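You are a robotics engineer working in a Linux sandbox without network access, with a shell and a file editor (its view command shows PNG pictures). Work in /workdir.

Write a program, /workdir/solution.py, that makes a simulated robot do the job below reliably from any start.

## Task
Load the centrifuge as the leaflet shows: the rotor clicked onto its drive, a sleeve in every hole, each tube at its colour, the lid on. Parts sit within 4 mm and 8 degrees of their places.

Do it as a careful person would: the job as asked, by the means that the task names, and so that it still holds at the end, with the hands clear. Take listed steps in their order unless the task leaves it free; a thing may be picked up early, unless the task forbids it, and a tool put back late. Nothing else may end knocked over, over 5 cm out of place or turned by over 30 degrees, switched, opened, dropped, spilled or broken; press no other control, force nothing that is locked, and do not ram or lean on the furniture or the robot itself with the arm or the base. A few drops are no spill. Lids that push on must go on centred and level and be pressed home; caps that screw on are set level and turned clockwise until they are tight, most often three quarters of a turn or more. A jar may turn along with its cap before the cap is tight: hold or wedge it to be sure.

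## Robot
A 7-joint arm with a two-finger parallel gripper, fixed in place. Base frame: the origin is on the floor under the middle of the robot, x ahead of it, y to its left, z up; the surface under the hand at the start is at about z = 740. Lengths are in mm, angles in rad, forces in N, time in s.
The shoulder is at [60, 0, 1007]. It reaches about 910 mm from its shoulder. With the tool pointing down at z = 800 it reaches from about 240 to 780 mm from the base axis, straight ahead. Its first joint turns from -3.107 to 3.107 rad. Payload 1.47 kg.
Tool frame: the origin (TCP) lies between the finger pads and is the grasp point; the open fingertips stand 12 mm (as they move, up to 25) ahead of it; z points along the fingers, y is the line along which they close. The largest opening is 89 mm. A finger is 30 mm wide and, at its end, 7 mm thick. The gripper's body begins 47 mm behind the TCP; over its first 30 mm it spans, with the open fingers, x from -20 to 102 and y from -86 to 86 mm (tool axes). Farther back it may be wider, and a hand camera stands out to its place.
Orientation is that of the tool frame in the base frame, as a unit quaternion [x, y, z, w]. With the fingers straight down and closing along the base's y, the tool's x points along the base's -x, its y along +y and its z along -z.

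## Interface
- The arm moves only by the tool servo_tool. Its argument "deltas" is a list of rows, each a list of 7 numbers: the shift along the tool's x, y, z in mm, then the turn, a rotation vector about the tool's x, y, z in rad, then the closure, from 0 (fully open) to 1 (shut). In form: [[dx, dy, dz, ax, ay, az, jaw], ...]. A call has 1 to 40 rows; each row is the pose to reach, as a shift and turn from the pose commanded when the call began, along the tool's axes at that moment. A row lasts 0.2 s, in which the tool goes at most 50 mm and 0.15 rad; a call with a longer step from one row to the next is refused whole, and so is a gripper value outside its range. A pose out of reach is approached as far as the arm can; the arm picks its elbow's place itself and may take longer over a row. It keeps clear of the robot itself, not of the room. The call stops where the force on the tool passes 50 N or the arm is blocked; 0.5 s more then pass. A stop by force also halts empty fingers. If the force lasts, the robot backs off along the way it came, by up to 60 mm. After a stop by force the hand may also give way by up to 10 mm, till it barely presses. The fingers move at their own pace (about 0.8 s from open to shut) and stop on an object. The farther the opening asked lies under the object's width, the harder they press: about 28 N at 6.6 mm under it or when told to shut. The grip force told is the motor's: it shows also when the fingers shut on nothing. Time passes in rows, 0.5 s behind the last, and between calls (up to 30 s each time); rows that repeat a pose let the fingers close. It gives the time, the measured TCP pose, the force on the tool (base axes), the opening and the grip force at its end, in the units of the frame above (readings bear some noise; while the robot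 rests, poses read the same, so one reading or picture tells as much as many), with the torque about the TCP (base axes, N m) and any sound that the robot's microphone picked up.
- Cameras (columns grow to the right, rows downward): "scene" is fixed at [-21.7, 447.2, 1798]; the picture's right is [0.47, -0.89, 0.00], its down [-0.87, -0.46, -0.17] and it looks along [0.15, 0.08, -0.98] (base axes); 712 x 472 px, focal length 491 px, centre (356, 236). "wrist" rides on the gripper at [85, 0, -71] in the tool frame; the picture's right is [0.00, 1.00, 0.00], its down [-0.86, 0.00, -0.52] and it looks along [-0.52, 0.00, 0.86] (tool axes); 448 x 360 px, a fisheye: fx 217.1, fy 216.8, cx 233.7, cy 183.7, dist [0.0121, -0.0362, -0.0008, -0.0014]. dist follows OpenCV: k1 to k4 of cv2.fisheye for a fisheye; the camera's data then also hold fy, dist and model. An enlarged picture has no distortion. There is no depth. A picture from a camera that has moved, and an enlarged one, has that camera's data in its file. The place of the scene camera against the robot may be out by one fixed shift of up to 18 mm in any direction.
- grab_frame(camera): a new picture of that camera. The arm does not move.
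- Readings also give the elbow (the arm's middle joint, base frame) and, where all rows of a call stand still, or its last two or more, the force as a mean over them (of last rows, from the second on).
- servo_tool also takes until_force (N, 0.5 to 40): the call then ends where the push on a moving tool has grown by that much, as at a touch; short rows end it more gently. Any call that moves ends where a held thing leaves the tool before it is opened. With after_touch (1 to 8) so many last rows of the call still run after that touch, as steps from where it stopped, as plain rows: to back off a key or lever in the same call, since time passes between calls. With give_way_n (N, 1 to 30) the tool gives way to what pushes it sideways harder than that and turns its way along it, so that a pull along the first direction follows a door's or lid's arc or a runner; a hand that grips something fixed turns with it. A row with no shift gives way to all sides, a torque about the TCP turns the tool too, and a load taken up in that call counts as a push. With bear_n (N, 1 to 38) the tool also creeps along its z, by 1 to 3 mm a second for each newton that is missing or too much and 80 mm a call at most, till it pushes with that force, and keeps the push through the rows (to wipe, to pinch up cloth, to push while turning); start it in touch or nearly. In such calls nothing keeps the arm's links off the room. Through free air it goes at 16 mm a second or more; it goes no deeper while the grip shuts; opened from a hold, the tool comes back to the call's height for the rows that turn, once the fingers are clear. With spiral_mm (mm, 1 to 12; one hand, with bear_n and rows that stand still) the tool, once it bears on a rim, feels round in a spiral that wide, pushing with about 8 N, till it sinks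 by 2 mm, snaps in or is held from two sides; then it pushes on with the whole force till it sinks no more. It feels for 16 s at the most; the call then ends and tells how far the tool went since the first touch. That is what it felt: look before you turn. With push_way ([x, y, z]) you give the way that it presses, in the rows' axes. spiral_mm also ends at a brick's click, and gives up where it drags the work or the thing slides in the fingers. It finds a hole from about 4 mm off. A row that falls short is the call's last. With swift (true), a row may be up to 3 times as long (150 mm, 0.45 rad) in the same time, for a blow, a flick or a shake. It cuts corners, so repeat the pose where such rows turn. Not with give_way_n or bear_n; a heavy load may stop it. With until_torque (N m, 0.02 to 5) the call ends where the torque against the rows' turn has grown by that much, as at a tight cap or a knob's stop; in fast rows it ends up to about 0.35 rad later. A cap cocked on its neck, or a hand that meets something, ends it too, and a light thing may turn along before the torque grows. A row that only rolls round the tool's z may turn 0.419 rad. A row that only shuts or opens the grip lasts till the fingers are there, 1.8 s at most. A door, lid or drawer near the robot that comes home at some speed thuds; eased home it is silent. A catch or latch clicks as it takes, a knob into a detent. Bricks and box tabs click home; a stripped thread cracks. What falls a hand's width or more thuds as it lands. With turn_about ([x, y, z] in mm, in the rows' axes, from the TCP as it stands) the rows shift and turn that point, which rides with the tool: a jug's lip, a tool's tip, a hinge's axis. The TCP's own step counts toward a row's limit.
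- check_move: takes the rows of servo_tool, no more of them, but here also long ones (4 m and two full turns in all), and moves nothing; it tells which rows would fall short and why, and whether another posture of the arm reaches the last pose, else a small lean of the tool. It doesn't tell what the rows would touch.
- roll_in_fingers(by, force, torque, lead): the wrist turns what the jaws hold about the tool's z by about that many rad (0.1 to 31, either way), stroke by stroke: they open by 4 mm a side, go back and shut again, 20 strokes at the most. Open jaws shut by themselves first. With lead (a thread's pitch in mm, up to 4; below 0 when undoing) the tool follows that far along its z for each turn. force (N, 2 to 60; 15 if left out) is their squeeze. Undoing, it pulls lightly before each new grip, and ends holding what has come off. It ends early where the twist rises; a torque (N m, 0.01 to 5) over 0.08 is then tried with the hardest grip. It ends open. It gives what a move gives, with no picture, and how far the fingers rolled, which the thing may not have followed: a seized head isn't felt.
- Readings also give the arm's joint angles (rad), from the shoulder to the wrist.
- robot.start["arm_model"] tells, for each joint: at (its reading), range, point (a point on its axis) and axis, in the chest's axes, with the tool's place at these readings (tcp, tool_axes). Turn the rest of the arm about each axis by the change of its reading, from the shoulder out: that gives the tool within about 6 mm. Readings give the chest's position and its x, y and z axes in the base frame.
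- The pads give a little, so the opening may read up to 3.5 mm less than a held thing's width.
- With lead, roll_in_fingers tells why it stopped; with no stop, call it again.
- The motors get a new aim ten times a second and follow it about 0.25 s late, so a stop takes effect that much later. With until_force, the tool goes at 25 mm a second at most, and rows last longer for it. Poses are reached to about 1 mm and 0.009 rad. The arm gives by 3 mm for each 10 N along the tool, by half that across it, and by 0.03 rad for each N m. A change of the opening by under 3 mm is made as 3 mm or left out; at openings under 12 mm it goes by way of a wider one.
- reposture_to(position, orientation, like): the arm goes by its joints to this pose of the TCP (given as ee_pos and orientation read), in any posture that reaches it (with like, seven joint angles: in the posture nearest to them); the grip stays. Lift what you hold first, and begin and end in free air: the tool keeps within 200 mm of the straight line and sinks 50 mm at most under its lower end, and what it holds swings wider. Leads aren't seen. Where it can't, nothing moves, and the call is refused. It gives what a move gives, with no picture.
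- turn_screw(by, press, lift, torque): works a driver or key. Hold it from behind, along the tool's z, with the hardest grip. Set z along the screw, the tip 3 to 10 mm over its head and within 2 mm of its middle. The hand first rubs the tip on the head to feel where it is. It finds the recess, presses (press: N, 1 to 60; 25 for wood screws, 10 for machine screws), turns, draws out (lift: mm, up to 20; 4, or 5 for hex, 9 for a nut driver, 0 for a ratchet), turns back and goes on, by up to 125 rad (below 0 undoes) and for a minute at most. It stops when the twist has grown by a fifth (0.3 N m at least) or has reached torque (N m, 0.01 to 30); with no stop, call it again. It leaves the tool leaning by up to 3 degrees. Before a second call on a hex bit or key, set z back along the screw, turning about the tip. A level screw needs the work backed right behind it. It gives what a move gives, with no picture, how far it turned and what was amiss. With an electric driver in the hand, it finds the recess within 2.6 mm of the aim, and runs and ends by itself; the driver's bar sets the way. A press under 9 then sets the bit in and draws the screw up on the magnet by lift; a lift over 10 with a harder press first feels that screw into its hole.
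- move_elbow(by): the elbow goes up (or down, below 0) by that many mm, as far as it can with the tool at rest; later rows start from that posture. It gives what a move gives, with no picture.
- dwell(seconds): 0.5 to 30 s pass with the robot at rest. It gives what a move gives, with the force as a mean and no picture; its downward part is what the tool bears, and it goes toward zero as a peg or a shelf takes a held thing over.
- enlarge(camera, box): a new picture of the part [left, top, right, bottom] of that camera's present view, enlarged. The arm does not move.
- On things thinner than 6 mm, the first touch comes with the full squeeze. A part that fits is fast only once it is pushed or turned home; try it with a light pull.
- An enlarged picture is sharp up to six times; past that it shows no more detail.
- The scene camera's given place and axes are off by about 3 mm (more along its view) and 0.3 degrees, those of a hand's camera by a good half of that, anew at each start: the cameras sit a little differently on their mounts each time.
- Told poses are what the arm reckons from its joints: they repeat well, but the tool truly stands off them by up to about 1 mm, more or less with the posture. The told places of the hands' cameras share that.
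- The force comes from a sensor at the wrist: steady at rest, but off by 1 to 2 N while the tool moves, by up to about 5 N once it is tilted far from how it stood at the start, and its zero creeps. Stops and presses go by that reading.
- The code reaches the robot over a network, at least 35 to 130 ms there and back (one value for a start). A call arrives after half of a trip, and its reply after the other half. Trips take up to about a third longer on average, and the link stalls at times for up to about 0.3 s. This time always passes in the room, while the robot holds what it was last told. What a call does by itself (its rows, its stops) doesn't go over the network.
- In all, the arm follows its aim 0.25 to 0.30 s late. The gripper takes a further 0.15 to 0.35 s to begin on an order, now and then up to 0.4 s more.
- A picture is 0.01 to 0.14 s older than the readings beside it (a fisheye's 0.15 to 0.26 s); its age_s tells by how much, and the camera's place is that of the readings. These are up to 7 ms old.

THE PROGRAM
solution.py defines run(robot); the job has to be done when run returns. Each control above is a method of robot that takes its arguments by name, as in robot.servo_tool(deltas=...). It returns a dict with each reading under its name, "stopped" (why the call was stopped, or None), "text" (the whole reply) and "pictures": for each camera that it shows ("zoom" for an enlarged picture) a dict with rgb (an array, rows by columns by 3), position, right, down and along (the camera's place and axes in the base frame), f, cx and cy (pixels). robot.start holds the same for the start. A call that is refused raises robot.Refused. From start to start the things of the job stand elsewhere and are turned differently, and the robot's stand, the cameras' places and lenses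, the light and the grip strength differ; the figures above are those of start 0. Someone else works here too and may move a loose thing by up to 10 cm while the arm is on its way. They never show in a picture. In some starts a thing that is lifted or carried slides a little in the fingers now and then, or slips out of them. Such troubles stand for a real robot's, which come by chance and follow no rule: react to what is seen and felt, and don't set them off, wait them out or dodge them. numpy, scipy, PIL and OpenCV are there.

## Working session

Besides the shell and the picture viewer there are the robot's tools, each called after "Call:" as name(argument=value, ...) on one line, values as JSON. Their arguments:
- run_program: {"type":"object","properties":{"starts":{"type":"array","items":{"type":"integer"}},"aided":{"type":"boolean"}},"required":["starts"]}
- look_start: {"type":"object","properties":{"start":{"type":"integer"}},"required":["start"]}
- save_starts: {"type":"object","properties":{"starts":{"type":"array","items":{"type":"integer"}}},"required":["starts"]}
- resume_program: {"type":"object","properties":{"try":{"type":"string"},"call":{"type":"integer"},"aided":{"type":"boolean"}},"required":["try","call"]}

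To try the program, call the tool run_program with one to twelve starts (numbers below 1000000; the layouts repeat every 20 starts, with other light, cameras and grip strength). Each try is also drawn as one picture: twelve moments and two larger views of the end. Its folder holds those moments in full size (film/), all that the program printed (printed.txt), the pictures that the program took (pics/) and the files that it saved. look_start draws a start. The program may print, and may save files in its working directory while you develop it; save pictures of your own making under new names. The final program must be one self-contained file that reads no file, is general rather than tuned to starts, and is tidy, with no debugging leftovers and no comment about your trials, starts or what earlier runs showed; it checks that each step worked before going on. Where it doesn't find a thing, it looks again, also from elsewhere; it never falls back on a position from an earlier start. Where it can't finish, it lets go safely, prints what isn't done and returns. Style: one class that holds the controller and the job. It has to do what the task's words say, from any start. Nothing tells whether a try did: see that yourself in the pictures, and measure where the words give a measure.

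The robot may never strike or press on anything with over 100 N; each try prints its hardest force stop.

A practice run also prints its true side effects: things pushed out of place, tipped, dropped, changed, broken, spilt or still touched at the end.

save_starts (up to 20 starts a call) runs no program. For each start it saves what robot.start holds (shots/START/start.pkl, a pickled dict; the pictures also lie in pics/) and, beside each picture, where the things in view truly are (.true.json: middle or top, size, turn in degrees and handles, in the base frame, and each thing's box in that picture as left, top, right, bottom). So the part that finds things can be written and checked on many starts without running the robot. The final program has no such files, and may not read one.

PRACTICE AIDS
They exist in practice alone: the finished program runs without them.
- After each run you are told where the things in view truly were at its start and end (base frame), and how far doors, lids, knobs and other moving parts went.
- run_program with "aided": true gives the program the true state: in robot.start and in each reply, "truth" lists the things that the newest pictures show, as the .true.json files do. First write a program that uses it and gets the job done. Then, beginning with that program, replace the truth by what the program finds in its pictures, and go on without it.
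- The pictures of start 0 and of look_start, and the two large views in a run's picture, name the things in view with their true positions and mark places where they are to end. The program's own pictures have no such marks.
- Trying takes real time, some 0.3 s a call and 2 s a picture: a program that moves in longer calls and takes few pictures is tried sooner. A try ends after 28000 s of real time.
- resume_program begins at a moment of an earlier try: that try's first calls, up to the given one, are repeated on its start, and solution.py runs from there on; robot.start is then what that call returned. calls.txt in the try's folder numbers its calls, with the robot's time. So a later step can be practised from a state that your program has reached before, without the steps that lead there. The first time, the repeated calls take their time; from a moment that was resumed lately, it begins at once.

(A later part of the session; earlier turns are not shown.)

```bash
cd /workdir && cat src/20_vision.py
```

```text
# ---------------------------------------------------------------- pictures

def project(view, points):
    d = points - view["position"]
    scale = view["f"] / np.maximum(d @ view["along"], 1.0)
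    return np.stack([view["cx"] + scale * (d @ view["right"]),
                     view["cy"] + scale * (d @ view["down"])], -1)


def sample(image, pixels):
    grid = (pixels.reshape(-1, pixels.shape[-2], 2) - 0.5).astype(np.float32)
    values = cv2.remap(image, grid, None, cv2.INTER_LINEAR, borderMode=cv2.BORDER_REPLICATE)
    return values.reshape(pixels.shape[:-1] + image.shape[2:])


def white_of(picture):
    """The camera's colour cast, from a picture that is mostly grey."""
    rgb = cv2.GaussianBlur(np.asarray(picture["rgb"], np.float32), (0, 0), 2.0)
    high, low = rgb.max(2), rgb.min(2)
    grey = (high - low < 0.3 * high) & (high > 50) & (high < 245)
    return np.median(rgb[grey] / rgb[grey].mean(1, keepdims=True), axis=0) if grey.any() else np.ones(3)


def develop(picture, white):
    """Add to a picture the maps that the finders use."""
    view = dict(picture, white=white)
    rgb = cv2.GaussianBlur((picture["rgb"] / white / 255).astype(np.float32), (0, 0), 0.7)
    hue, saturation, value = cv2.split(cv2.cvtColor(rgb, cv2.COLOR_RGB2HSV))
    vivid = np.clip((saturation - 0.17) / 0.17, 0, 1) * np.clip((value - 0.08) / 0.08, 0, 1)
    for name, (middle, width) in HUES.items():
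        view[name] = vivid * np.clip((width + 3 - np.abs((hue - middle + 180) % 360 - 180)) / 6, 0, 1)
    view.update(colour=rgb, bright=rgb.mean(2), dark=-rgb.mean(2), chroma=value * saturation,
                free=np.pad(np.ones_like(hue)[3:-3, 3:-3], 3))
    return view


def masked(view, hulls):
    """The view without what lies behind these convex things."""
    free = view["free"].copy()
    for corners in hulls:
        cv2.fillConvexPoly(free, cv2.convexHull(project(view, corners).astype(np.int32)), 0)
    return dict(view, free=free)


# An outline is (points, tangents, outward, seen), each for a batch of poses.

def arc(centre, u, v, radius, angles, outward=1.0, seen=True):
    cos, sin = np.cos(angles)[:, None], np.sin(angles)[:, None]
    u, v = u[..., None, :], v[..., None, :]
    points = centre[:, None] + radius * (cos * u + sin * v)
    if np.isscalar(outward):
        outward = outward * (cos * u + sin * v)
    return stroke(points, cos * v - sin * u, outward, seen)


def circle(centre, axes, radius, count, outward=1.0, seen=True):
    angles = np.linspace(0, 2 * np.pi, count, endpoint=False)
    return arc(centre, axes[..., 0], axes[..., 1], radius, angles, outward, seen)


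def stroke(points, tangents, outward, seen=True):
    return (points, np.broadcast_to(tangents, points.shape), np.broadcast_to(outward, points.shape),
            np.broadcast_to(seen, points.shape[:-1]))


def join(pieces):
    return tuple(np.concatenate(part, 1) for part in zip(*pieces))


def rod_outline(part, top, axis, eye):
    shape, sunk = SHAPES[part["kind"]], part["sunk"]
    length, head, body, foot = shape["length"], shape["head"], shape["body"], shape["foot"]
    depth, side = dot(eye - top, axis), across(eye - top, axis)
    distance, u = np.linalg.norm(side, axis=-1, keepdims=True), unit(side)
    v = np.cross(axis, u)
    half = np.linspace(-1.25, 1.25, 14)
    pieces = [arc(top + 0.4 * axis, u * np.sign(depth), v, head, half, -axis[:, None])]
    if "bore" in shape:
        pieces.append(circle(top, np.stack([u, v], -1), shape["bore"], 20, seen=depth < -0.15 * distance))
    lower = []
    if "band" in shape:
        lower += [arc(top + level * axis, u, v, radius, half, sign * axis[:, None], level < length - sunk)
                  for level, radius, sign in ((shape["head_length"], head, 1), (shape["band"], body, -1))]
    end = top + (length - foot) * axis
    points, tangents, _, _ = arc(end, u * np.sign(length - depth), v, body - foot, half)
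    sight = unit(points - eye)
    out = unit(np.cross(sight, tangents))
    out = out * np.sign(dot(out, axis[:, None]))
    lower.append(stroke(points + foot * out, tangents, out, not sunk))
    for radius, steps in ((body, np.linspace(shape["head_length"] + 4, length - max(sunk, 8.0), 12)),
                          (head, np.linspace(1.5, shape["head_length"] - 1.5, 4))):
        lean = np.minimum(radius / distance, 1.0)
        for sign in (-1, 1):
            out = (lean * u + sign * np.sqrt(1 - lean ** 2) * v)[:, None]
            lower.append(stroke(top[:, None] + steps[:, None] * axis[:, None] + radius * out, axis[:, None], out,
                                (steps <= length - sunk) & (steps[-1] > steps[0])))
    points, tangents, outward, seen = join(lower)
    level = dot(points - top[:, None], axis[:, None])
    for rim in (0.0, shape["head_length"]):                  # what the head hides
        share = (level - rim) / np.maximum(level - depth[:, None], 1e-6)
        miss = np.linalg.norm(across(points + share * (eye - points) - top[:, None], axis[:, None]), axis=-1)
        seen = seen & ((miss > head + 0.2) | (share[..., 0] <= 1e-6) | (share[..., 0] >= 1))
    return join(pieces + [(points, tangents, outward, seen)])


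def rotor_outline(top, axes):
    holes = [hole_frame(top, axes, index) for index in range(6)]
    return join([circle(middle, hole, radius, 20, outward) for middle, hole in holes
                 for radius, outward in zip(RING_RADII, (-1.0, 1.0))])


def lid_outline(top, axes, eye):
    """The knob's top, and the dome where the sight grazes it."""
    _, tangents, outward, _ = circle(top, axes, 1.0, 90)
    axis, (radii, depths) = axes[:, None, :, 2], LID_PROFILE.T
    slopes = (radii - dot((eye - top)[:, None], outward)) / (depths - dot((eye - top)[:, None], axis))
    widest = slopes.argmax(-1)[..., None]
    dome = top[:, None] + radii[widest] * outward + depths[widest] * axis
    knob = circle(top, axes, SHAPES["lid"]["head"], 36)
    in_front = dot(knob[2], unit(eye - top)[:, None])[..., 0] > 0.1
    return join([stroke(dome, tangents, outward), stroke(*knob[:3], ~in_front)])


def key_outline(top, axes):
    pieces = []
    for along, other in ((0, 1), (1, 0)):
        steps = np.linspace(-0.8, 0.8, round(3 * KEY_HALF[along]))[:, None] * KEY_HALF[along]
        for sign in (-1, 1):
            tangent, out = axes[:, None, :, along], sign * axes[:, None, :, other]
            pieces.append(stroke(top[:, None] + steps * tangent + KEY_HALF[other] * out, tangent, out))
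    return join(pieces)


def outline_of(part, eye, changes, basis):
    """A thing's outline after each of these changes: a shift and a turn about its top, along basis."""
    top = part["top"] + changes[:, :3] @ basis.T
    axes = turn(changes[:, 3:] @ basis.T) @ part["axes"]
    if part["kind"] in RODS:
        return rod_outline(part, top, axes[..., 2], eye)
    if part["kind"] == "bowl":
        return join([circle(top, axes, BOWL_OUTER, 90), circle(top, axes, BOWL_INNER, 90, outward=-1.0)])
    if part["kind"] == "lid":
        return lid_outline(top, axes, eye)
    return rotor_outline(top, axes) if part["kind"] == "rotor" else key_outline(top, axes)


def changed(part, change, basis):
    return dict(part, top=part["top"] + basis @ change[:3], axes=turn(basis @ change[3:]) @ part["axes"])


def flatten(view, outline):
    """An outline in the picture: pixels, outward normals and which of them can be seen."""
    points, tangents, outward, seen = outline
    pixels = project(view, points)
    normals = unit(project(view, points + 0.1 * tangents) - pixels)[..., ::-1] * [1, -1]
    normals = normals * np.sign(dot(project(view, points + 0.1 * outward) - pixels, normals))
    return pixels, normals, seen & (sample(view["free"], pixels) > 0.99)


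def contrast(inside, outside, image):
    """A one-channel map is higher inside a thing; a colour picture only differs there."""
    return inside - outside if image.ndim == 2 else np.linalg.norm(inside - outside, axis=-1) / 1.5


def search(views, part, changes, blur, basis=np.eye(3)):
    """The thing after that one of these changes which lays its outline on the most edges."""
    merit = 0.0
    for view in views:
        image = cv2.GaussianBlur(view[SHAPES[part["kind"]]["channel"]], (0, 0), blur)
        pixels, normals, seen = flatten(view, outline_of(part, view["position"], changes, basis))
        step = contrast(sample(image, pixels - blur * normals), sample(image, pixels + blur * normals), image)
        merit += (np.tanh(step / 0.08) * seen).sum(1) / (seen.sum(1) + 0.2 * seen.shape[1])
    return changed(part, changes[merit.argmax()], basis)


def edges_near(view, part, change, basis, reach):
    """For each point of an outline: how it moves with the pose, how far off an edge lies, and how strong that is."""
    image, nudge = view[SHAPES[part["kind"]]["channel"]], np.array([1e-2] * 3 + [1e-4] * 3)
    nearby = np.vstack([change, change + np.diag(nudge)])
    pixels, normals, seen = flatten(view, outline_of(part, view["position"], nearby, basis))
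    slope = np.column_stack([dot(pixels[1:] - pixels[0], normals[0])[..., 0].T / nudge, np.ones(seen.shape[1])])
    offsets = np.arange(-reach - 1, reach + 1.01, 0.25)
    profile = sample(image, pixels[0, :, None] + offsets[:, None] * normals[0, :, None])
    step, offsets = contrast(profile[:, :-6], profile[:, 6:], image), offsets[3:-3]
    peaks = np.zeros(step.shape, bool)
    peaks[:, 1:-1] = (step[:, 1:-1] >= step[:, :-2]) & (step[:, 1:-1] > step[:, 2:])
    merit = peaks * np.tanh(step / 0.05) * np.exp(-0.5 * (offsets / reach) ** 2)
    best = np.clip(merit.argmax(1), 1, len(offsets) - 2)
    before, peak, after = (step[np.arange(len(best)), best + k] for k in (-1, 0, 1))
    shift = offsets[best] + 0.125 * np.clip((after - before) / (2 * peak - before - after + 1e-9), -1, 1)
    found = seen[0] & (merit.max(1) > 0) & (peak > 0.012) & (np.abs(slope[:, :3]).max(1) < 50)
    return slope, shift, found * np.tanh(peak / 0.04), seen[0]


def fit(views, part, spread, reach=5.0, basis=np.eye(3), start=None):
    """Lay a thing's outline on the edges within reach (pixels), held to its pose by spread.

    Glare makes all edges swell or shrink alike, so that is fitted too. The result's "support"
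    is the share of the outline in view that lies on an edge.
    """
    spread, change = np.maximum(np.r_[spread, SWELL], 1e-4), np.zeros(6)
    if start is not None:
        change = np.r_[(start["top"] - part["top"]) @ basis, turn_vector(start["axes"] @ part["axes"].T) @ basis]
    for reach in np.maximum(reach * 0.65 ** np.arange(6), 2.0):
        edges = [edges_near(view, part, change, basis, reach) for view in views]
        slope, shift, strength, seen = (np.concatenate(column) for column in zip(*edges))
        move = np.zeros(7)
        for _ in range(5):
            weight = strength / (1 + ((shift - slope @ move) / (0.35 * reach)) ** 2)
            move = np.linalg.solve(slope.T @ (weight[:, None] * slope) + np.diag(spread ** -2),
                                   slope.T @ (weight * shift) - np.r_[change, 0] / spread ** 2)
        change = change + move[:6]
    scale = views[0]["f"] / np.linalg.norm(part["top"] - views[0]["position"])
    on_edge = (strength > 0) & (np.abs(shift - slope @ move) < max(0.9, 0.4 * scale))
    return dict(changed(part, change, basis), support=on_edge.sum() / max(seen.sum(), 0.22 * len(seen)))


def paint(view, channel, points):
    """A map's values at those of the points that are in view; None if they are too few."""
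    pixels = project(view, points)[None]
    free = sample(view["free"], pixels)[0] > 0.99
    return sample(view[channel], pixels)[0][free] if free.mean() > 0.3 else None


def face_points(part, radii):
    rings = np.vstack([radius * heading(np.linspace(0, 2 * np.pi, 12, endpoint=False)) for radius in radii])
    return part["top"] + rings @ part["axes"].T


def has_its_top(view, part):
    """A sleeve's top is an even grey ring round a much darker bore; a tube's has its colour."""
    if part["kind"] != "sleeve":
        cap = paint(view, part["kind"], face_points(part, (2.0, 4.5, 6.5)))
        return cap is not None and cap.mean() > 0.6
    ring = paint(view, "colour", face_points(part, (10.0, 11.0)))
    bore = paint(view, "bright", face_points(part, (2.0, 5.0)))
    if ring is None or bore is None:
        return False
    low, middle, high = np.percentile(ring.mean(1), [15, 50, 85])
    return np.percentile(bore, 85) < 0.55 * low and high < 2.6 * low and np.median(np.ptp(ring, axis=1)) < 0.18 * middle


def footprint(view, pitch):
    """A level grid over the part of the table that the picture shows."""
    rows, columns = view["free"].shape
    corners = lattice([-view["cx"], columns - view["cx"]], [-view["cy"], rows - view["cy"]]) / view["f"]
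    rays = view["along"] + corners @ np.array([view["right"], view["down"]])
    rays = rays[:, :2] / np.maximum(-rays[:, 2:], 0.3)
    ends = view["position"][:2] + np.vstack([rays * (view["position"][2] - z) for z in (TABLE, BOWL_TOP)])
    middle = np.median(ends, axis=0)
    low, high = np.maximum(ends.min(0), middle - 350 * pitch), np.minimum(ends.max(0), middle + 350 * pitch)
    xs, ys = (np.arange(a, b, pitch) for a, b in zip(low, high))
    return lattice(xs, ys, [0.0]).reshape(len(xs), len(ys), 3)


def from_above(view, channel, grid, z):
    """A map as seen straight from above at one height, and where it is in view."""
    pixels = project(view, grid + z * UP)
    return sample(view[channel], pixels), sample(view["free"], pixels)


def roundness(view, channel, grid, z, radius):
    """For each place, the share of a circle round it on which the map rises inward."""
    plane, free = from_above(view, channel, grid, z)
    pitch = grid[1, 0, 0] - grid[0, 0, 0]
    slopes = np.gradient(cv2.GaussianBlur(plane, (0, 0), 0.8))
    size = np.hypot(*slopes) + 0.012
    reach = np.arange(-int(radius / pitch) - 3, int(radius / pitch) + 4)
    offsets = np.meshgrid(reach, reach, indexing="ij")
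    distance = np.hypot(*offsets) + 1e-6
    ring = np.exp(-0.5 * ((distance - radius / pitch) / 0.8) ** 2)
    return sum(cv2.filter2D(slope * free / size, -1, -ring * offset / distance / ring.sum(),
                            borderType=cv2.BORDER_CONSTANT) for slope, offset in zip(slopes, offsets))


def peaks_of(score, grid, least, count):
    """The grid's entries at the highest peaks of a score."""
    tops = (score >= ndimage.maximum_filter(score, 9)) & (score > least)
    return grid[tops][np.argsort(-score[tops])[:count]]


def find_round(view, kind):
    """The bowl, or the rotor or lid where it stands on the table; None if it is not in the picture."""
    shape, grid = SHAPES[kind], footprint(view, 2.0)
    if kind == "bowl":
        score = (roundness(view, "dark", grid, BOWL_TOP, BOWL_INNER)
                 + roundness(view, "bright", grid, BOWL_TOP, BOWL_OUTER)) / 2
    else:
        score = roundness(view, "dark", grid, shape["rest"], shape["head"])
    found = []
    for place in peaks_of(score, grid, 0.18, 25):
        part = thing(kind, place + shape["rest"] * UP)
        spins = span(np.pi / 6, 0.04) if kind == "rotor" else [0]
        part = search([view], part, lattice(span(4, 2), span(4, 2), [0], [0], [0], spins), 1.5)
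        found.append(fit([view], part, [4, 4, 2, 0, 0, 0.05 * (kind == "rotor")], 4.0))
    best = max(found, key=lambda part: part["support"], default=None)
    return best if best is not None and best["support"] > 0.6 else None


def top_score(view, kind, grid, z):
    """For each place, how much it looks like the top of a sleeve or tube at this height."""
    shape = SHAPES[kind]
    if kind == "sleeve":
        return sum(roundness(view, "dark", grid, z, radius) for radius in (shape["bore"] - 1.0, shape["head"])) / 2
    plane, free = from_above(view, kind, grid, z)
    return roundness(view, kind, grid, z, shape["head"]) * cv2.blur(plane * free, (11, 11))


def find_by_top(views, kind, grid, proud=0.0):
    """Sleeves or tubes that stand upright as they should; or that stand or lean so much higher, on the rack."""
    z, found = SHAPES[kind]["rest"] + proud, []
    changes, spread = lattice(span(3, 1), span(3, 1), [0], [0], [0], [0]), [3, 3, 1.5 if kind == "sleeve" else 0.5, 0, 0, 0]
    if proud:
        changes = lattice(span(2, 2), span(2, 2), span(6, 3), span(0.5, 0.125), span(0.5, 0.125), [0])
        spread = [3, 3, 3, 0.12, 0.12, 0]
    for place in peaks_of(sum(top_score(view, kind, grid, z) for view in views) / len(views), grid, 0.2, 14):
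        part = thing(kind, place + z * UP, sunk=max(RACK_DEPTH - proud, 0.0), fallen=proud > 0)
        part = fit(views, search(views, part, changes, 1.2), spread, 4.0)
        if part["support"] > 0.56 and np.mean([has_its_top(view, part) for view in views]) > 0.5:
            found.append(part)
    return found


def silhouettes(view, kind, radius):
    """The view with only what has this kind's colour left in it, highlights filled in."""
    shape = view.get(kind)
    if kind == "sleeve":
        rgb = cv2.GaussianBlur(view["colour"], (0, 0), 0.8)
        shape = (np.clip((0.72 - rgb.mean(2) / np.median(rgb)) / 0.3, 0, 1)
                 * np.clip((0.35 - np.ptp(rgb, axis=2) / (rgb.max(2) + 0.04)) / 0.2, 0, 1))
    size = 2 * int(0.3 * radius) + 1
    shape = cv2.morphologyEx(shape, cv2.MORPH_CLOSE, cv2.getStructuringElement(cv2.MORPH_ELLIPSE, (size, size)))
    ridge = cv2.GaussianBlur(shape, (0, 0), 0.5 * radius) - cv2.GaussianBlur(shape, (0, 0), 1.5 * radius)
    return dict(view, shape=shape * view["free"], ridge=(np.tanh(ridge / 0.15) - 0.35) * view["free"],
                dark=shape / 4, colour=shape / 4)


def lines_in(views, place, length, pitch=4.0):
    """Lines of this length near a place that lie in the silhouettes in all views: their middles and ways."""
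    ticks = [span(SEARCH_HALF, pitch), span(SEARCH_HALF, pitch), np.arange(0, SEARCH_HALF, pitch)]
    grid = lattice(*ticks).reshape(*map(len, ticks), 3) + at_height(place, TABLE)
    inside = np.mean([sample(view["ridge"], project(view, grid)) for view in views], 0)
    inside[:, :, 0] = -5.0
    merit, ways = np.zeros_like(inside), np.zeros_like(grid)
    for tilt, count in zip(np.linspace(0.5, np.pi / 2, 5), (12, 17, 21, 23, 31)):
        for way in heading(np.linspace(0, 2 * np.pi, count, endpoint=False)) * np.sin(tilt) - UP * np.cos(tilt):
            steps = np.round(np.outer(span(0.42, 0.14), way) * length / pitch).astype(int)
            along = np.mean([np.roll(inside, step, (0, 1, 2)) for step in steps], 0) * float(np.sin(tilt) + 0.5)
            ways[along > merit], merit = way, np.maximum(merit, along)
    return peaks_of(merit, np.stack([grid, ways], -2), 0.1, 10)


def find_by_side(views, kind, place):
    """Sleeves or tubes that lie near a place, on whatever they fell on."""
    shape, found = SHAPES[kind], []
    plain = [silhouettes(view, kind, shape["body"] * view["f"] / np.linalg.norm(place - view["position"]))
             for view in views]
    changes = lattice(span(8, 4), span(3, 3), span(9, 3), span(0.1, 0.1), span(0.24, 0.12), [0])
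    for middle, way in lines_in(plain, place, shape["length"]):
        for axis in (way, -way):
            part = thing(kind, middle - axis * shape["length"] / 2, frame(axis, UP), fallen=True)
            part = fit(plain, search(plain, part, changes, 2.5, part["axes"]), [5, 5, 5, 0.2, 0.2, 0], 5.0, part["axes"])
            part = fit(views, part, [2, 2, 2, 0.05, 0.05, 0], 2.5, part["axes"])
            covered = np.mean([sample(view["shape"], project(view, spine(part)[None, 1:-1])) for view in plain])
            if part["support"] > 0.6 and covered > 0.55 and abs(part["axes"][2, 2]) < 0.93:
                found.append(dict(part, axes=frame(part["axes"][:, 2], UP)))
    return found


def find_anyhow(views, kind, place):
    """All sleeves or tubes of one kind near a place, from pictures taken from several sides."""
    ticks = span(SEARCH_HALF, 1.0)
    grid = lattice(ticks, ticks, [0]).reshape(len(ticks), -1, 3) + at_height(place, 0.0)
    return find_by_side(views, kind, place) + [part for proud in (0.0, 14.0, 27.0)
                                               for part in find_by_top(views, kind, grid, proud)]


def find_standing(view, kinds):
    """The things of these kinds that stand in a picture."""
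    grid = footprint(view, 1.0)
    rods = [part for kind in kinds if kind in RODS for part in find_by_top([view], kind, grid)]
    return rods + [part for part in (find_round(view, kind) for kind in kinds if kind not in RODS) if part is not None]


def distinct(parts):
    """Of sightings of one thing, the best; what seems to stand on the rotor or the lid is a part of it."""
    kept = []
    for part in sorted(parts, key=lambda part: 0.1 * part["fallen"] - part["support"]):
        if not any(overlap(part, other) for other in kept):
            kept.append(part)
    wide = [part for part in kept if part["kind"] not in RODS]
    return wide + [part for part in kept if part["kind"] in RODS and (
        part["fallen"] or all(apart(part["top"], other["top"]) > 75.0 for other in wide))]


def stands_of(part):
    """A sleeve stands on the table or in the rack; the other things have one height."""
    if part["fallen"]:
        return [part]
    if part["kind"] != "sleeve":
        return [dict(part, top=at_height(part["top"], SHAPES[part["kind"]]["rest"]))]
    return [thing("sleeve", at_height(part["top"], TABLE + floor + SLEEVE["length"]), sunk=sunk)
            for floor, sunk in ((0.0, 0.0), (RACK_FLOOR, RACK_DEPTH))]


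def with_bar_along_x(view, rotor):
    """The white bar on the knob shows how the rotor's slot lies."""
    options = [dict(rotor, axes=rotor["axes"] @ turn(Z * index * np.pi / 3)) for index in range(3)]
    steps = np.array([-8.0, -6.5, -5.0, 5.0, 6.5, 8.0])[:, None]
    return max(options, key=lambda option: sample(
        view["bright"], project(view, option["top"] + steps * option["axes"][:, 0])[None]).mean())


def ring_colours(view, rotor):
    """Each hole's colour; opposite holes share one."""
    votes = np.zeros((3, len(COLOURS)))
    for index in range(6):
        ring = face_points(thing("rotor", *hole_frame(rotor["top"], rotor["axes"], index)), [np.mean(RING_RADII)])
        votes[index % 3] += [sample(view[name], project(view, ring)[None]).mean() for name in COLOURS]
    return [COLOURS[votes[index % 3].argmax()] for index in range(6)]
```

```bash
cd /workdir && cat src/30_robot.py
```

```text
# ---------------------------------------------------------------- the robot and its job

class CentrifugeLoader:
    """Moves the arm, keeps track of what it has seen, and does the leaflet's steps.

    A step that goes wrong raises RuntimeError; load() then tries it again.
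    """

    def __init__(self, robot):
        self.robot = robot
        self.arm = arm_of(robot.start)
        self.lens = robot.start["pictures"]["wrist"]
        self.camera_error = np.zeros(3)          # the camera's true place less its told one, in the tool frame
        self.white = np.ones(3)                  # its colour cast
        self.jaw = 0.0
        self.side = 0.2                          # turns on, so that each search looks from other sides
        self.shunned = []                        # poses that the arm would not go to, or that did not serve
        self.bowl = self.key = self.rotor = None
        self.loose, self.loaded = [], []         # things seen on the bench, things in the rotor
        self.held = self.origin = None           # the thing in the fingers (tool frame), and where it stood
        self.spare_place = None                  # where the rotor stood
        self.clicked = False                     # the rotor has held on its drive under a pull
        self.expected = {kind: SHAPES[kind]["count"] for kind in NAMES}
        self.note(robot.start)
        self.aim = (self.position, self.axes)    # the pose last commanded

    # ------------------------------------------------------------ moving

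    def note(self, reply):
        self.position = np.array(reply["ee_pos"], float)
        self.axes = Rotation.from_quat(reply["orientation"]).as_matrix()
        self.width = reply["grip_width"]
        return reply

    def arrived(self, reply, position, axes):
        """Take in the reply to a move, and make sure that a held thing is still there."""
        self.note(reply)
        self.aim = (self.position, self.axes) if reply["stopped"] else (position, axes)
        if self.held is not None and self.width < 10.0:
            self.held = None
            raise RuntimeError("it left the fingers")
        return reply

    def move(self, position, axes=None, step=40.0, **options):
        """Go in a straight line, at most step mm a row."""
        start, start_axes = self.aim
        axes = start_axes if axes is None else axes
        shift, twist = (position - start) @ start_axes, turn_vector(start_axes.T @ axes)
        count = min(int(max(np.linalg.norm(shift) / step, np.linalg.norm(twist) / 0.12)) + 1, 40)
        rows = [np.r_[np.r_[shift, twist] * (row + 1) / count, self.jaw].tolist() for row in range(count)]
        return self.arrived(self.robot.servo_tool(deltas=rows, **options), position, axes)

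    def glide(self, position, axes=None):
        """A move through free air, which has to get there."""
        axes = self.aim[1] if axes is None else axes
        for _ in range(2):
            reply = self.move(position, axes)
            if np.linalg.norm(self.position - position) < 2.5 or reply["stopped"]:
                break
            self.aim = (self.position, self.axes)
        if np.linalg.norm(self.position - position) > 6.0:
            raise RuntimeError("the arm fell short")

    def set_opening(self, opening):
        self.jaw = float(np.clip(1 - opening / FULL_OPENING, 0, 1))
        self.arrived(self.robot.servo_tool(deltas=[[0.0] * 6 + [self.jaw]] * 3), *self.aim)

    def carrying_height(self, grip):
        """The TCP's height at which the hand, and what it holds, pass over everything."""
        highest = max([BOWL_TOP] + [part["top"][2] for part in self.loaded])
        return highest + 60.0 + (0.0 if grip is None else SHAPES[grip["kind"]]["length"] - 10.0)

    def rise(self):
        height = self.carrying_height(self.held)
        if self.position[2] < height - 5.0:
            self.glide(at_height(self.aim[0], height))

    def swing(self, position, axes):
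        """Go by the joints into an easy posture; False where the arm will not."""
        joints, _ = solve(self.arm, position[None], axes[None])
        try:
            reply = self.robot.reposture_to(position=position.tolist(), like=joints[0].tolist(),
                                            orientation=Rotation.from_matrix(axes).as_quat().tolist())
        except self.robot.Refused:
            return False
        self.arrived(reply, position, axes)
        return True

    def travel(self, position, axes):
        """Go up, across and down to a pose; by way of a place nearer the robot if need be."""
        self.rise()
        high = at_height(position, max(position[2], self.carrying_height(self.held)))
        nearer = [at_height(reach * heading(bearing(self.position + position)), high[2]) for reach in (560.0, 480.0)]
        if not (self.swing(high, axes) or any(self.swing(near, self.axes) and self.swing(high, axes) for near in nearer)):
            self.shunned.append((position, axes))
            raise RuntimeError("the arm found no way there")
        if np.linalg.norm(self.position - position) > 2.0:
            self.glide(position, axes)

    def bear(self, force, way, **options):
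        """Creep along a way till the tool pushes with this force."""
        reply = self.robot.servo_tool(deltas=[[0.0] * 6 + [self.jaw]] * 6, bear_n=force,
                                      push_way=(way @ self.axes).tolist(), **options)
        return self.arrived(self.note(reply), self.position, self.axes)

    def feel_in(self, way):
        """From the rim of a hole, feel round for it and push in lightly."""
        self.move(self.aim[0] - 3.0 * way)
        self.bear(4.0, way, spiral_mm=5.0)
        self.move(self.aim[0] - 2.0 * way)

    # ------------------------------------------------------------ choosing poses

    def obstacles(self):
        things = [part for part in [self.bowl, self.rotor] + self.loose + self.loaded if part is not None]
        column = (at_height(self.arm["pivots"][0], TABLE), UP, 400.0, COLUMN_RADIUS)
        return [column] + [cylinder for part in things for cylinder in cylinders(part)]

    def ease(self, stages, axes):
        """The joints' margin for tool poses, each through these stages of positions in one posture."""
        joints, margins = zip(*(solve(self.arm, positions, axes) for positions in stages))
        ease = np.where(np.ptp(joints, axis=0).max(1) < 1.2, np.min(margins, axis=0), -1.0)
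        for position, shunned_axes in self.shunned:
            alike = np.linalg.norm(axes - shunned_axes, axis=(1, 2)) < 0.7
            ease[alike & (apart(stages[-1], position) < 30.0)] = -1.0
        return ease

    def best_pose(self, grip, goal, spins, approach, opening):
        """The best of the tool's poses that have a gripped thing at a goal.

        The last shift to it is the approach, turned to lie flat with the fingers' pads. Gives the
        merit too: below 0 it will not do, and from 5 on the hand and the joints have room.
        """
        positions, axes = tool_poses(grip, goal, spins)
        points, room = hand_points(opening)
        points = positions[:, None] + points @ axes.swapaxes(1, 2)
        ways = unit(across(approach, axes[..., 1]))
        points = np.stack([points - back * ways[:, None] for back in (0.0, 12.0, 30.0)])
        gaps = points[..., 2] - ground_of(goal)
        for cylinder in self.obstacles():
            if apart(cylinder[0], goal["top"]) < 170.0 + cylinder[3]:
                gaps = np.minimum(gaps, gap_to(points, *cylinder))
        clearance = (gaps - room).min((0, 2))
        before = positions - np.linalg.norm(approach) * ways
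        ease = self.ease([positions, before, before * [1, 1, 0] + self.carrying_height(grip) * UP], axes)
        merit = np.minimum(clearance, 30.0 * ease)
        wrist = np.abs(turn_vector(axes @ self.axes.T)[:, 2])
        tilt = np.arccos(np.clip(-axes[:, 2, 2], -1, 1))
        best = np.argmax(np.minimum(merit, 5.0) + 0.1 * np.minimum(clearance, 12.0) - 2.0 * tilt - 0.05 * wrist)
        return merit[best], positions[best], axes[best]

    def plan_placing(self, grip, goal):
        """The pose in which the fingers let go of a thing at a goal, and its merit."""
        shape = SHAPES[grip["kind"]]
        if grip["kind"] in RODS:
            if self.free_fall(grip) > goal["sunk"] - 26.0:
                return -1.0, None, None
            goal = sunk_by(goal, -self.free_fall(grip) - 2.0)
        spins = [0.0, np.pi] if grip["kind"] == "rotor" else SPINS
        return self.best_pose(grip, goal, spins, (goal["sunk"] + LEAD_IN) * goal["axes"][:, 2], 2 * shape["head"] + 6.0)

    @staticmethod
    def free_fall(grip):
        """A sleeve or tube slides the last bit home by itself, so that the fingers stay clear."""
        shape = SHAPES[grip["kind"]]
        return max(1.5, shape["mouth"] + finger_reach(grip) + 2.5 - shape["seat"])

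    def plan_grasp(self, part, goal=None):
        """The tool's pose for a grip that suits where a thing is, and where it goes if that is given; and its merit."""
        kind, options = part["kind"], []
        for grip in (ROD_GRIPS + LOW_GRIPS * part["fallen"] if kind in RODS else KNOB_GRIPS):
            grip = grip_on(kind, *grip)
            merit, position, axes = self.best_pose(grip, part, SPINS, -HOVER * UP, 2 * SHAPES[kind]["head"] + 14.0)
            if merit > 0 and goal is not None:
                merit = min(merit, self.plan_placing(grip, goal)[0])
            options.append((merit, position, axes))
            if merit > 3.5:
                break
        return max(options, key=lambda option: option[0])

    @staticmethod
    def in_tool(part, position, axes):
        return thing(part["kind"], (part["top"] - position) @ axes, axes.T @ part["axes"])

    def in_base(self, grip):
        return thing(grip["kind"], self.position + self.axes @ grip["top"], self.axes @ grip["axes"])

    # ------------------------------------------------------------ looking

    def look(self, point, half_width):
        """An enlarged wrist picture of so many mm round a point."""
        self.arrived(self.robot.dwell(seconds=0.5), *self.aim)
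        up, right, ahead = ((point - self.position) @ self.axes - CAMERA_PLACE) @ turn(-CAMERA_PITCH * Y)
        lens, (rows, columns) = self.lens, self.lens["rgb"].shape[:2]
        centre = [lens["cx"], lens["cy"]] + lens["f"] * np.arctan2(np.hypot(up, right), ahead) * unit([right, -up])
        half = np.clip(lens["f"] * np.arctan(half_width / np.linalg.norm([up, right, ahead])), 38, 140)
        centre = np.clip(centre, half, [columns - half, rows - half])
        box = np.r_[centre - half, centre + half].round().astype(int).tolist()
        picture = dict(self.robot.enlarge(camera="wrist", box=box)["pictures"]["zoom"])
        picture["position"] = picture["position"] + self.axes @ self.camera_error
        return masked(develop(picture, self.white), [self.position + hull @ self.axes.T for hull in hand_hulls(self.width)])

    def go_over(self, point, height, spins=SPINS[::2], offset=0.0):
        """Bring the hand so high over a point, at this x of the tool, leaning no more than it must."""
        outward = bearing(point - self.arm["pivots"][0])
        leans, spins = lattice([0.0, 0.2, 0.4, 0.6, 0.8], spins).T
        axes = frame(np.sin(leans)[:, None] * heading(outward) - np.cos(leans)[:, None] * UP, heading(outward + spins))
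        positions = point - axes @ [offset, 0.0, height]
        ease = self.ease([positions], axes)
        ease[apart(positions, self.arm["pivots"][0]) < COLUMN_RADIUS + 120.0] = -1.0
        wrist = np.abs(turn_vector(axes @ self.axes.T)[:, 2])
        best = np.argmax(10.0 * np.minimum(ease, 0.1) - leans - 0.02 * wrist)
        if ease[best] < 0:
            return False
        self.travel(positions[best], axes[best])
        return True

    def view_over(self, place, side=None):
        """A wide picture of a place on the bench, or a nearer one from a side; None where the arm cannot take it."""
        point = at_height(place, TABLE + 50.0)
        height, half_width, spins, offset = (310.0, 205.0, SPINS[::2], 20.0) if side is None else (245.0, 175.0, [side], -20.0)
        try:
            return self.look(point, half_width) if self.go_over(point, height, spins, offset) else None
        except RuntimeError:
            return None

    def find_bowl(self):
        """Look first where the scene camera points, then all round the robot."""
        scene = self.robot.start["pictures"]["scene"]
        first = scene["position"] + scene["along"] * (TABLE - scene["position"][2]) / scene["along"][2]
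        others = [reach * heading(angle) for reach in (420.0, 640.0) for angle in span(1.8, 0.45)]
        for place in [first] + sorted(others, key=lambda place: apart(place, first)):
            view = self.view_over(place)
            self.bowl = None if view is None else find_round(view, "bowl")
            if self.bowl is not None:
                return
        raise RuntimeError("the centrifuge was not found")

    def measure_bowl(self):
        """The rim, seen with the hand turned three ways, gives its middle and the camera's true place."""
        rows, seen = [0.1 * np.eye(5)[2:]], [np.zeros(3)]
        for spin in (-2.0, 2.0, 0.0):
            if self.go_over(self.bowl["top"], 120.0, [spin]):
                view = self.look(self.bowl["top"], 118.0)
                rim = search([view], self.bowl, lattice(span(8, 2), span(8, 2), span(6, 3), [0], [0], [0]), 1.5)
                rim = fit([view], rim, [5, 5, 5, 0, 0, 0])
                if rim["support"] > 0.6:
                    rows.append(np.hstack([np.eye(3)[:, :2], -self.axes]))
                    seen.append(rim["top"] - BOWL_TOP * UP)
                    self.white = white_of(view)
        if len(rows) < 3:
            raise RuntimeError("the centrifuge's rim was not seen well")
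        answer = np.linalg.lstsq(np.vstack(rows), np.concatenate(seen), rcond=None)[0]
        self.bowl, self.camera_error = thing("bowl", at_height(answer, BOWL_TOP)), self.camera_error + answer[2:]

    def measure_key(self):
        """How the flat end of the drive lies."""
        key = thing("key", at_height(self.bowl["top"], KEY_TOP))
        for spin in (0.0, 1.2, -1.2):
            if self.go_over(key["top"], 130.0, [spin], CAMERA_PLACE[0]):
                view = self.look(key["top"], 30.0)
                turned = search([view], key, lattice(span(2, 0.5), span(2, 0.5), [0], [0], [0], span(1.6, 0.08)), 2.0)
                turned = fit([view], turned, [1, 1, 3, 0, 0, 0.1])
                if turned["support"] > 0.6:
                    self.key = dict(key, axes=turned["axes"])
                    return
        raise RuntimeError("the drive was not seen well")

    def renew(self, place, kinds, found):
        """Put these sightings in the place of what was known of such things there."""
        found = [part for part in found if not any(overlap(part, other) for other in self.loaded)
< truncated lines 272-301 >
...ns, options = span(0.12, 0.04) if kind == "rotor" else [0], []
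        spread = [3, 3, 1.0, 0.02, 0.02, 0.05] if part["fallen"] else [3, 3, 0.3, 0, 0, 0.05 * (kind == "rotor")]
        for guess in stands_of(part):
            options.append(fit([view], search([view], guess, lattice(span(7, 1), span(7, 1), [0], [0], [0], spins), 2.0), spread))
        part = max(options, key=lambda option: option["support"] - 0.1 * (option["sunk"] > 0))
        if part["support"] < 0.55 or kind in RODS and not part["fallen"] and not has_its_top(view, part):
            return None
        return with_bar_along_x(view, part) if kind == "rotor" else part

    def measure_held(self):
        """How the held thing lies in the fingers; it may have slid or swung there."""
        part = self.in_base(centred(self.held))
        kind, basis = part["kind"], frame(part["axes"][:, 2], self.axes[:, 0])
        view = self.look(middle_of(part), 42.0 if kind in RODS else 125.0)
        slid = search([view], part, lattice(span(4, 2), [0], span(12, 1.5), [0], span(0.4, 0.04), [0]), 3.0, basis)
        options = [fit([view], part, [1.0, 0.5, 3, 0.01, 0.1, 0.03 * (kind == "rotor")], 6.0, basis, start)
                   for start in (part, slid)]
        best = options[1] if options[1]["support"] > options[0]["support"] + 0.05 else options[0]
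        if best["support"] > 0.45:
            self.held = self.in_tool(best, self.position, self.axes)
        return view

    def rotor_in(self, view, rod):
        """The loaded rotor as it lies in this picture, in which one more sleeve or tube is in the way."""
        knob = (self.rotor["top"], -UP, 22.0, SHAPES["rotor"]["head"])
        hidden = [knob] + [cylinder for part in self.loaded + [rod] for cylinder in cylinders(part)]
        seen = fit([masked(view, [hull_of(cylinder, 1.0) for cylinder in hidden])], self.rotor, [1.5, 1.5, 1.5, 0, 0, 0.01])
        return seen if seen["support"] > 0.5 else self.rotor

    # ------------------------------------------------------------ taking things

    def first_choice(self, kind, goal):
        """A known thing of this kind that the hand can take, and the tool's pose for it; else None.

        A fallen one comes first. If no grip takes any to the goal, a fallen one is taken in any grip.
        """
        parts = sorted((part for part in self.loose if part["kind"] == kind),
                       key=lambda part: -part["fallen"] - part["support"])
        for part, target in [(part, goal) for part in parts] + [(part, None) for part in parts if part["fallen"]]:
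            merit, position, axes = self.plan_grasp(part, None if kind == "rotor" else target)
            if merit > 0:
                return part, position, axes
        return None

    def choose(self, kind, goal):
        """The thing to take next. One that is missing is searched for first, from where the hand is."""
        places = [self.bowl["top"]] + self.places(230.0, 6) + self.places(420.0, 12)
        for place in [self.position] + sorted(places, key=lambda place: apart(place, self.position)) + [None]:
            known = sum(part["kind"] == kind for part in self.loose + self.loaded)
            if place is None:
                self.expected[kind] = known
            choice = self.first_choice(kind, goal) if known >= self.expected[kind] else None
            if choice is not None:
                return choice
            if place is not None:
                self.search_at(place, kind)
        raise LookupError(f"no {NAMES[kind]} was found that the hand can take")

    def pick_up(self, kind, goal):
        part, position, axes = self.choose(kind, goal)
        diameter, way = 2 * SHAPES[kind]["head"], unit(across(-UP, axes[:, 1]))
        self.rise()
        self.set_opening(diameter + 14.0)
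        self.travel(position - HOVER * way, axes)
        self.loose = [other for other in self.loose if other is not part]
        seen = self.look_closely(part)
        if seen is None:
            self.shunned.append((position, axes))
            raise RuntimeError("it is not where it was")
        position = position + seen["top"] - part["top"]
        if apart(seen["top"], part["top"]) > 1.5:
            self.glide(position - 0.7 * HOVER * way)
        self.move(position, step=12.0, until_force=5.0)
        if (position - self.position) @ way > 3.0:
            self.shunned.append((position, axes))
            self.glide(position - HOVER * way)
            self.set_opening(FULL_OPENING)
            raise RuntimeError("the fingers touched something on the way down")
        self.set_opening(0.0)
        if not is_pinched(kind, self.width):
            self.set_opening(diameter + 14.0)
            raise RuntimeError("the fingers did not get it")
        self.held = centred(self.in_tool(seen, self.position, self.axes))
        if not seen["fallen"] or self.origin["kind"] != kind:
            self.origin = seen
        out = -seen["axes"][:, 2] if seen["axes"][2, 2] < -0.8 else UP
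        self.move(self.aim[0] + max(35.0, seen["sunk"] + 9.0) * out, step=12.0)
        self.rise()

    def let_go(self, way):
        """Open the fingers a little and draw them back along the way they came."""
        opening, self.held = 2 * SHAPES[self.held["kind"]]["head"] + 7.0, None
        self.set_opening(opening)
        self.move(self.aim[0] - 45.0 * way, step=15.0)

    def put_down(self, goal=None):
        """Set the held thing down where it stood, or else lay it where the rotor stood.

        With a goal, it is put so that it can be taken there next.
        """
        kind, targets, options = self.held["kind"], [self.origin], []
        if kind in RODS:
            middle = at_height(self.spare_place, TABLE + SHAPES[kind]["head"])
            targets += [thing(kind, middle - way * SHAPES[kind]["length"] / 2, frame(way, UP), fallen=True)
                        for way in heading(SPINS[::2])]
        self.measure_held()
        for target in targets:
            merit, position, axes = self.best_pose(self.held, target, SPINS, -HOVER * UP, self.width + 7.0)
            usable = merit > 0 and (goal is None or self.plan_grasp(target, goal)[0] > 0.5)
            options.append((usable, merit, position, axes))
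            if usable:
                break
        _, _, position, axes = max(options, key=lambda option: option[:2])
        self.travel(position + 45.0 * UP, axes)
        self.move(position - 4.0 * UP, step=5.0, until_force=5.0, give_way_n=2.0)
        self.let_go(-UP)

    # ------------------------------------------------------------ putting things in

    def line_up(self, goal_of):
        """Bring the held thing in line with its goal, just short of entering, by sight.

        goal_of(view) gives the goal, from a new picture where there is one. Returns the tool's pose at the goal.
        """
        goal = goal_of(None)
        merit, _, axes = self.plan_placing(self.held, goal)
        if merit < 0:
            raise RuntimeError("the hand has no room to put it in")
        for look in range(4):
            spin = np.arctan2(*(goal["axes"].T @ axes @ self.held["axes"])[1::-1, 0])
            if self.held["kind"] == "rotor":
                spin = np.pi * round(spin / np.pi)
            (position,), (axes,) = tool_poses(self.held, goal, [spin])
            short = position - (goal["sunk"] + LEAD_IN) * goal["axes"][:, 2]
            if look == 0:
                self.travel(short, axes)
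            else:
                held = self.in_base(self.held)
                foot = sunk_by(held, SHAPES[held["kind"]]["length"])["top"]
                off = max(np.linalg.norm(across(end - goal["top"], goal["axes"][:, 2])) for end in (held["top"], foot))
                self.glide(short, axes)
                if off < 3.0:
                    break
            goal = goal_of(self.measure_held())
        return position, goal["axes"][:, 2]

    def put_in_rod(self, kind, index):
        depth = seat_in(self.rotor, kind, index)["sunk"]

        def seat(view):
            if view is None:
                return seat_in(self.rotor, kind, index)
            return seat_in(self.rotor_in(self.look(self.rotor["top"], 85.0), self.in_base(self.held)), kind, index)

        for _ in range(3):
            position, way = self.line_up(seat)
            self.move(position - self.free_fall(self.held) * way, step=5.0, until_force=9.0, give_way_n=2.0)
            if (position - self.position) @ way > depth - 20.0:
                self.feel_in(way)
            if (position - self.position) @ way < depth - 20.0:
                break
            self.glide(position - (depth + LEAD_IN) * way)
        else:
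            raise RuntimeError("it would not go into its hole")
        self.let_go(way)

    def bowl_goal(self, kind, view=None):
        """Where the rotor or the lid sits; by the rim in a picture, if one is given."""
        top = at_height(self.bowl["top"], SHAPES[kind]["seat"])
        if view is not None:
            hidden = [hull_of(cylinder, 3.0) for cylinder in cylinders(self.in_base(self.held))]
            rim = fit([masked(view, hidden)], self.bowl, [1.0, 1.0, 0.3, 0, 0, 0], 4.0)
            top = at_height(rim["top"], top[2]) if rim["support"] > 0.6 else top
        return thing(kind, top, self.key["axes"], SHAPES[kind]["entry"])

    def put_in_rotor(self):
        for _ in range(3):
            position, way = self.line_up(lambda view: self.bowl_goal("rotor", view))
            self.move(position + 6.0 * way, step=4.0, until_force=5.0)
            if self.position[2] > position[2] + 4.0:
                self.feel_in(way)
            if self.position[2] < position[2] + 5.0:
                break
            self.glide(position - 42.0 * way)
        else:
            raise RuntimeError("it would not go onto the drive")
        for force in (15.0, 26.0, 30.0, 34.0, 38.0):
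            if "snap" in self.bear(force, way)["text"]:
                break
        self.bear(1.0, way)
        self.move(self.aim[0] - 10.0 * way, step=2.0, until_force=6.0)
        if self.position[2] > position[2] + 4.0:
            raise RuntimeError("it came off the drive again")
        self.clicked = True
        self.let_go(way)

    def put_on_lid(self):
        for _ in range(3):
            position, way = self.line_up(lambda view: self.bowl_goal("lid"))
            self.move(position + 10.0 * way, step=3.0, until_force=18.0)
            if self.position[2] < position[2] + 2.5:
                break
            self.glide(position - 30.0 * way)
        else:
            raise RuntimeError("it would not go onto the bowl")
        self.let_go(way)

    def goal(self, kind, index):
        return seat_in(self.rotor, kind, index) if kind in RODS else self.bowl_goal(kind)

    def measure_seat(self, kind, index):
        """A thing as it lies at or over its place, and how far off it is; None if it is not seen there."""
        goal = self.goal(kind, index)
        if kind in RODS:
            view = self.look(goal["top"], 80.0)
            goal = seat_in(self.rotor_in(view, goal), kind, index)
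            changes, spread = lattice(span(1, 1), span(1, 1), np.arange(-30, 4), [0], [0], [0]), [0.5, 0.5, 2, 0.01, 0.01, 0]
        else:
            view = self.look(goal["top"], SHAPES[kind]["body"] + 10.0)
            spins, tilt = (span(0.52, 0.04), 0.0) if kind == "rotor" else ([0], 0.05)
            changes, spread = lattice(span(6, 3), span(6, 3), np.arange(-18, 4, 3), [0], [0], spins), [2, 2, 3, tilt, tilt, 0.05]
        seen = fit([view], search([view], goal, changes, 2.0, goal["axes"]), spread, 5.0, goal["axes"])
        if seen["support"] < (0.45 if kind in RODS else 0.6) or kind in RODS and not has_its_top(view, seen):
            return None
        return dict(seen, off=np.linalg.norm(seen["top"] - goal["top"]), colours=kind == "rotor" and ring_colours(view, seen))

    def confirm(self, kind, index):
        """See that a thing sits in its place. One that lies there otherwise is noted, to be taken again."""
        goal, seen = self.goal(kind, index), None
        for spin in [None] * (kind in RODS) + [0.0, 1.5, -1.5]:
            if spin is None or self.go_over(at_height(self.bowl["top"], goal["top"][2]), 110.0, [spin], 30.0):
                seen = self.measure_seat(kind, index) or seen
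            if seen is not None and seen["off"] < 3.8 and self.clicked:
                if kind == "rotor":
                    self.rotor = dict(goal, axes=seen["axes"], colours=seen["colours"])
                else:
                    self.loaded.append(goal)
                return True
        if seen is not None:
            self.loose.append(dict(seen, fallen=True))
        return False

    # ------------------------------------------------------------ the job

    def load(self, kind, index=None):
        """One step of the leaflet, tried until it has worked. What fails twice in one grip is taken anew."""
        goal, tries = self.goal(kind, index), 0
        for _ in range(16):
            trouble = "it is not seen in its place"
            try:
                if self.held is not None and tries >= 2:
                    self.put_down(goal)
                if self.held is None:
                    tries = 0
                    self.pick_up(kind, goal)
                tries += 1
                if kind in RODS:
                    self.put_in_rod(kind, index)
                elif kind == "rotor":
                    self.put_in_rotor()
                else:
                    self.put_on_lid()
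            except RuntimeError as error:
                trouble = error
            let_go_there = tries and self.held is None and apart(self.position, self.bowl["top"]) < BOWL_OUTER + 30.0
            if let_go_there and self.confirm(kind, index):
                return
        raise RuntimeError(f"the {NAMES[kind]}: {trouble}")

    def do_job(self):
        steps = ["the rotor", "the sleeves"] + [f"the {colour} tubes" for colour in COLOURS] + ["the lid"]
        try:
            self.find_bowl()
            self.measure_bowl()
            self.measure_key()
            for place in self.places(230.0, 6):
                self.look_over(place)
            self.load("rotor")
            self.spare_place = self.origin["top"]
            steps.pop(0)
            for kind in RODS:
                for index, colour in enumerate(self.rotor["colours"]):
                    if kind in ("sleeve", colour):
                        self.load(kind, index)
                steps.pop(0)
            self.load("lid")
        except (RuntimeError, LookupError, self.robot.Refused) as trouble:
            print(f"Not done: {', '.join(steps)}; {trouble}.")
        finally:
            self.stand_clear()

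    def stand_clear(self):
        if self.held is not None:
            self.put_down()
        self.move(at_height(self.aim[0], max(self.position[2], SHAPES["lid"]["seat"] + 80.0)))


def run(robot):
    CentrifugeLoader(robot).do_job()
```

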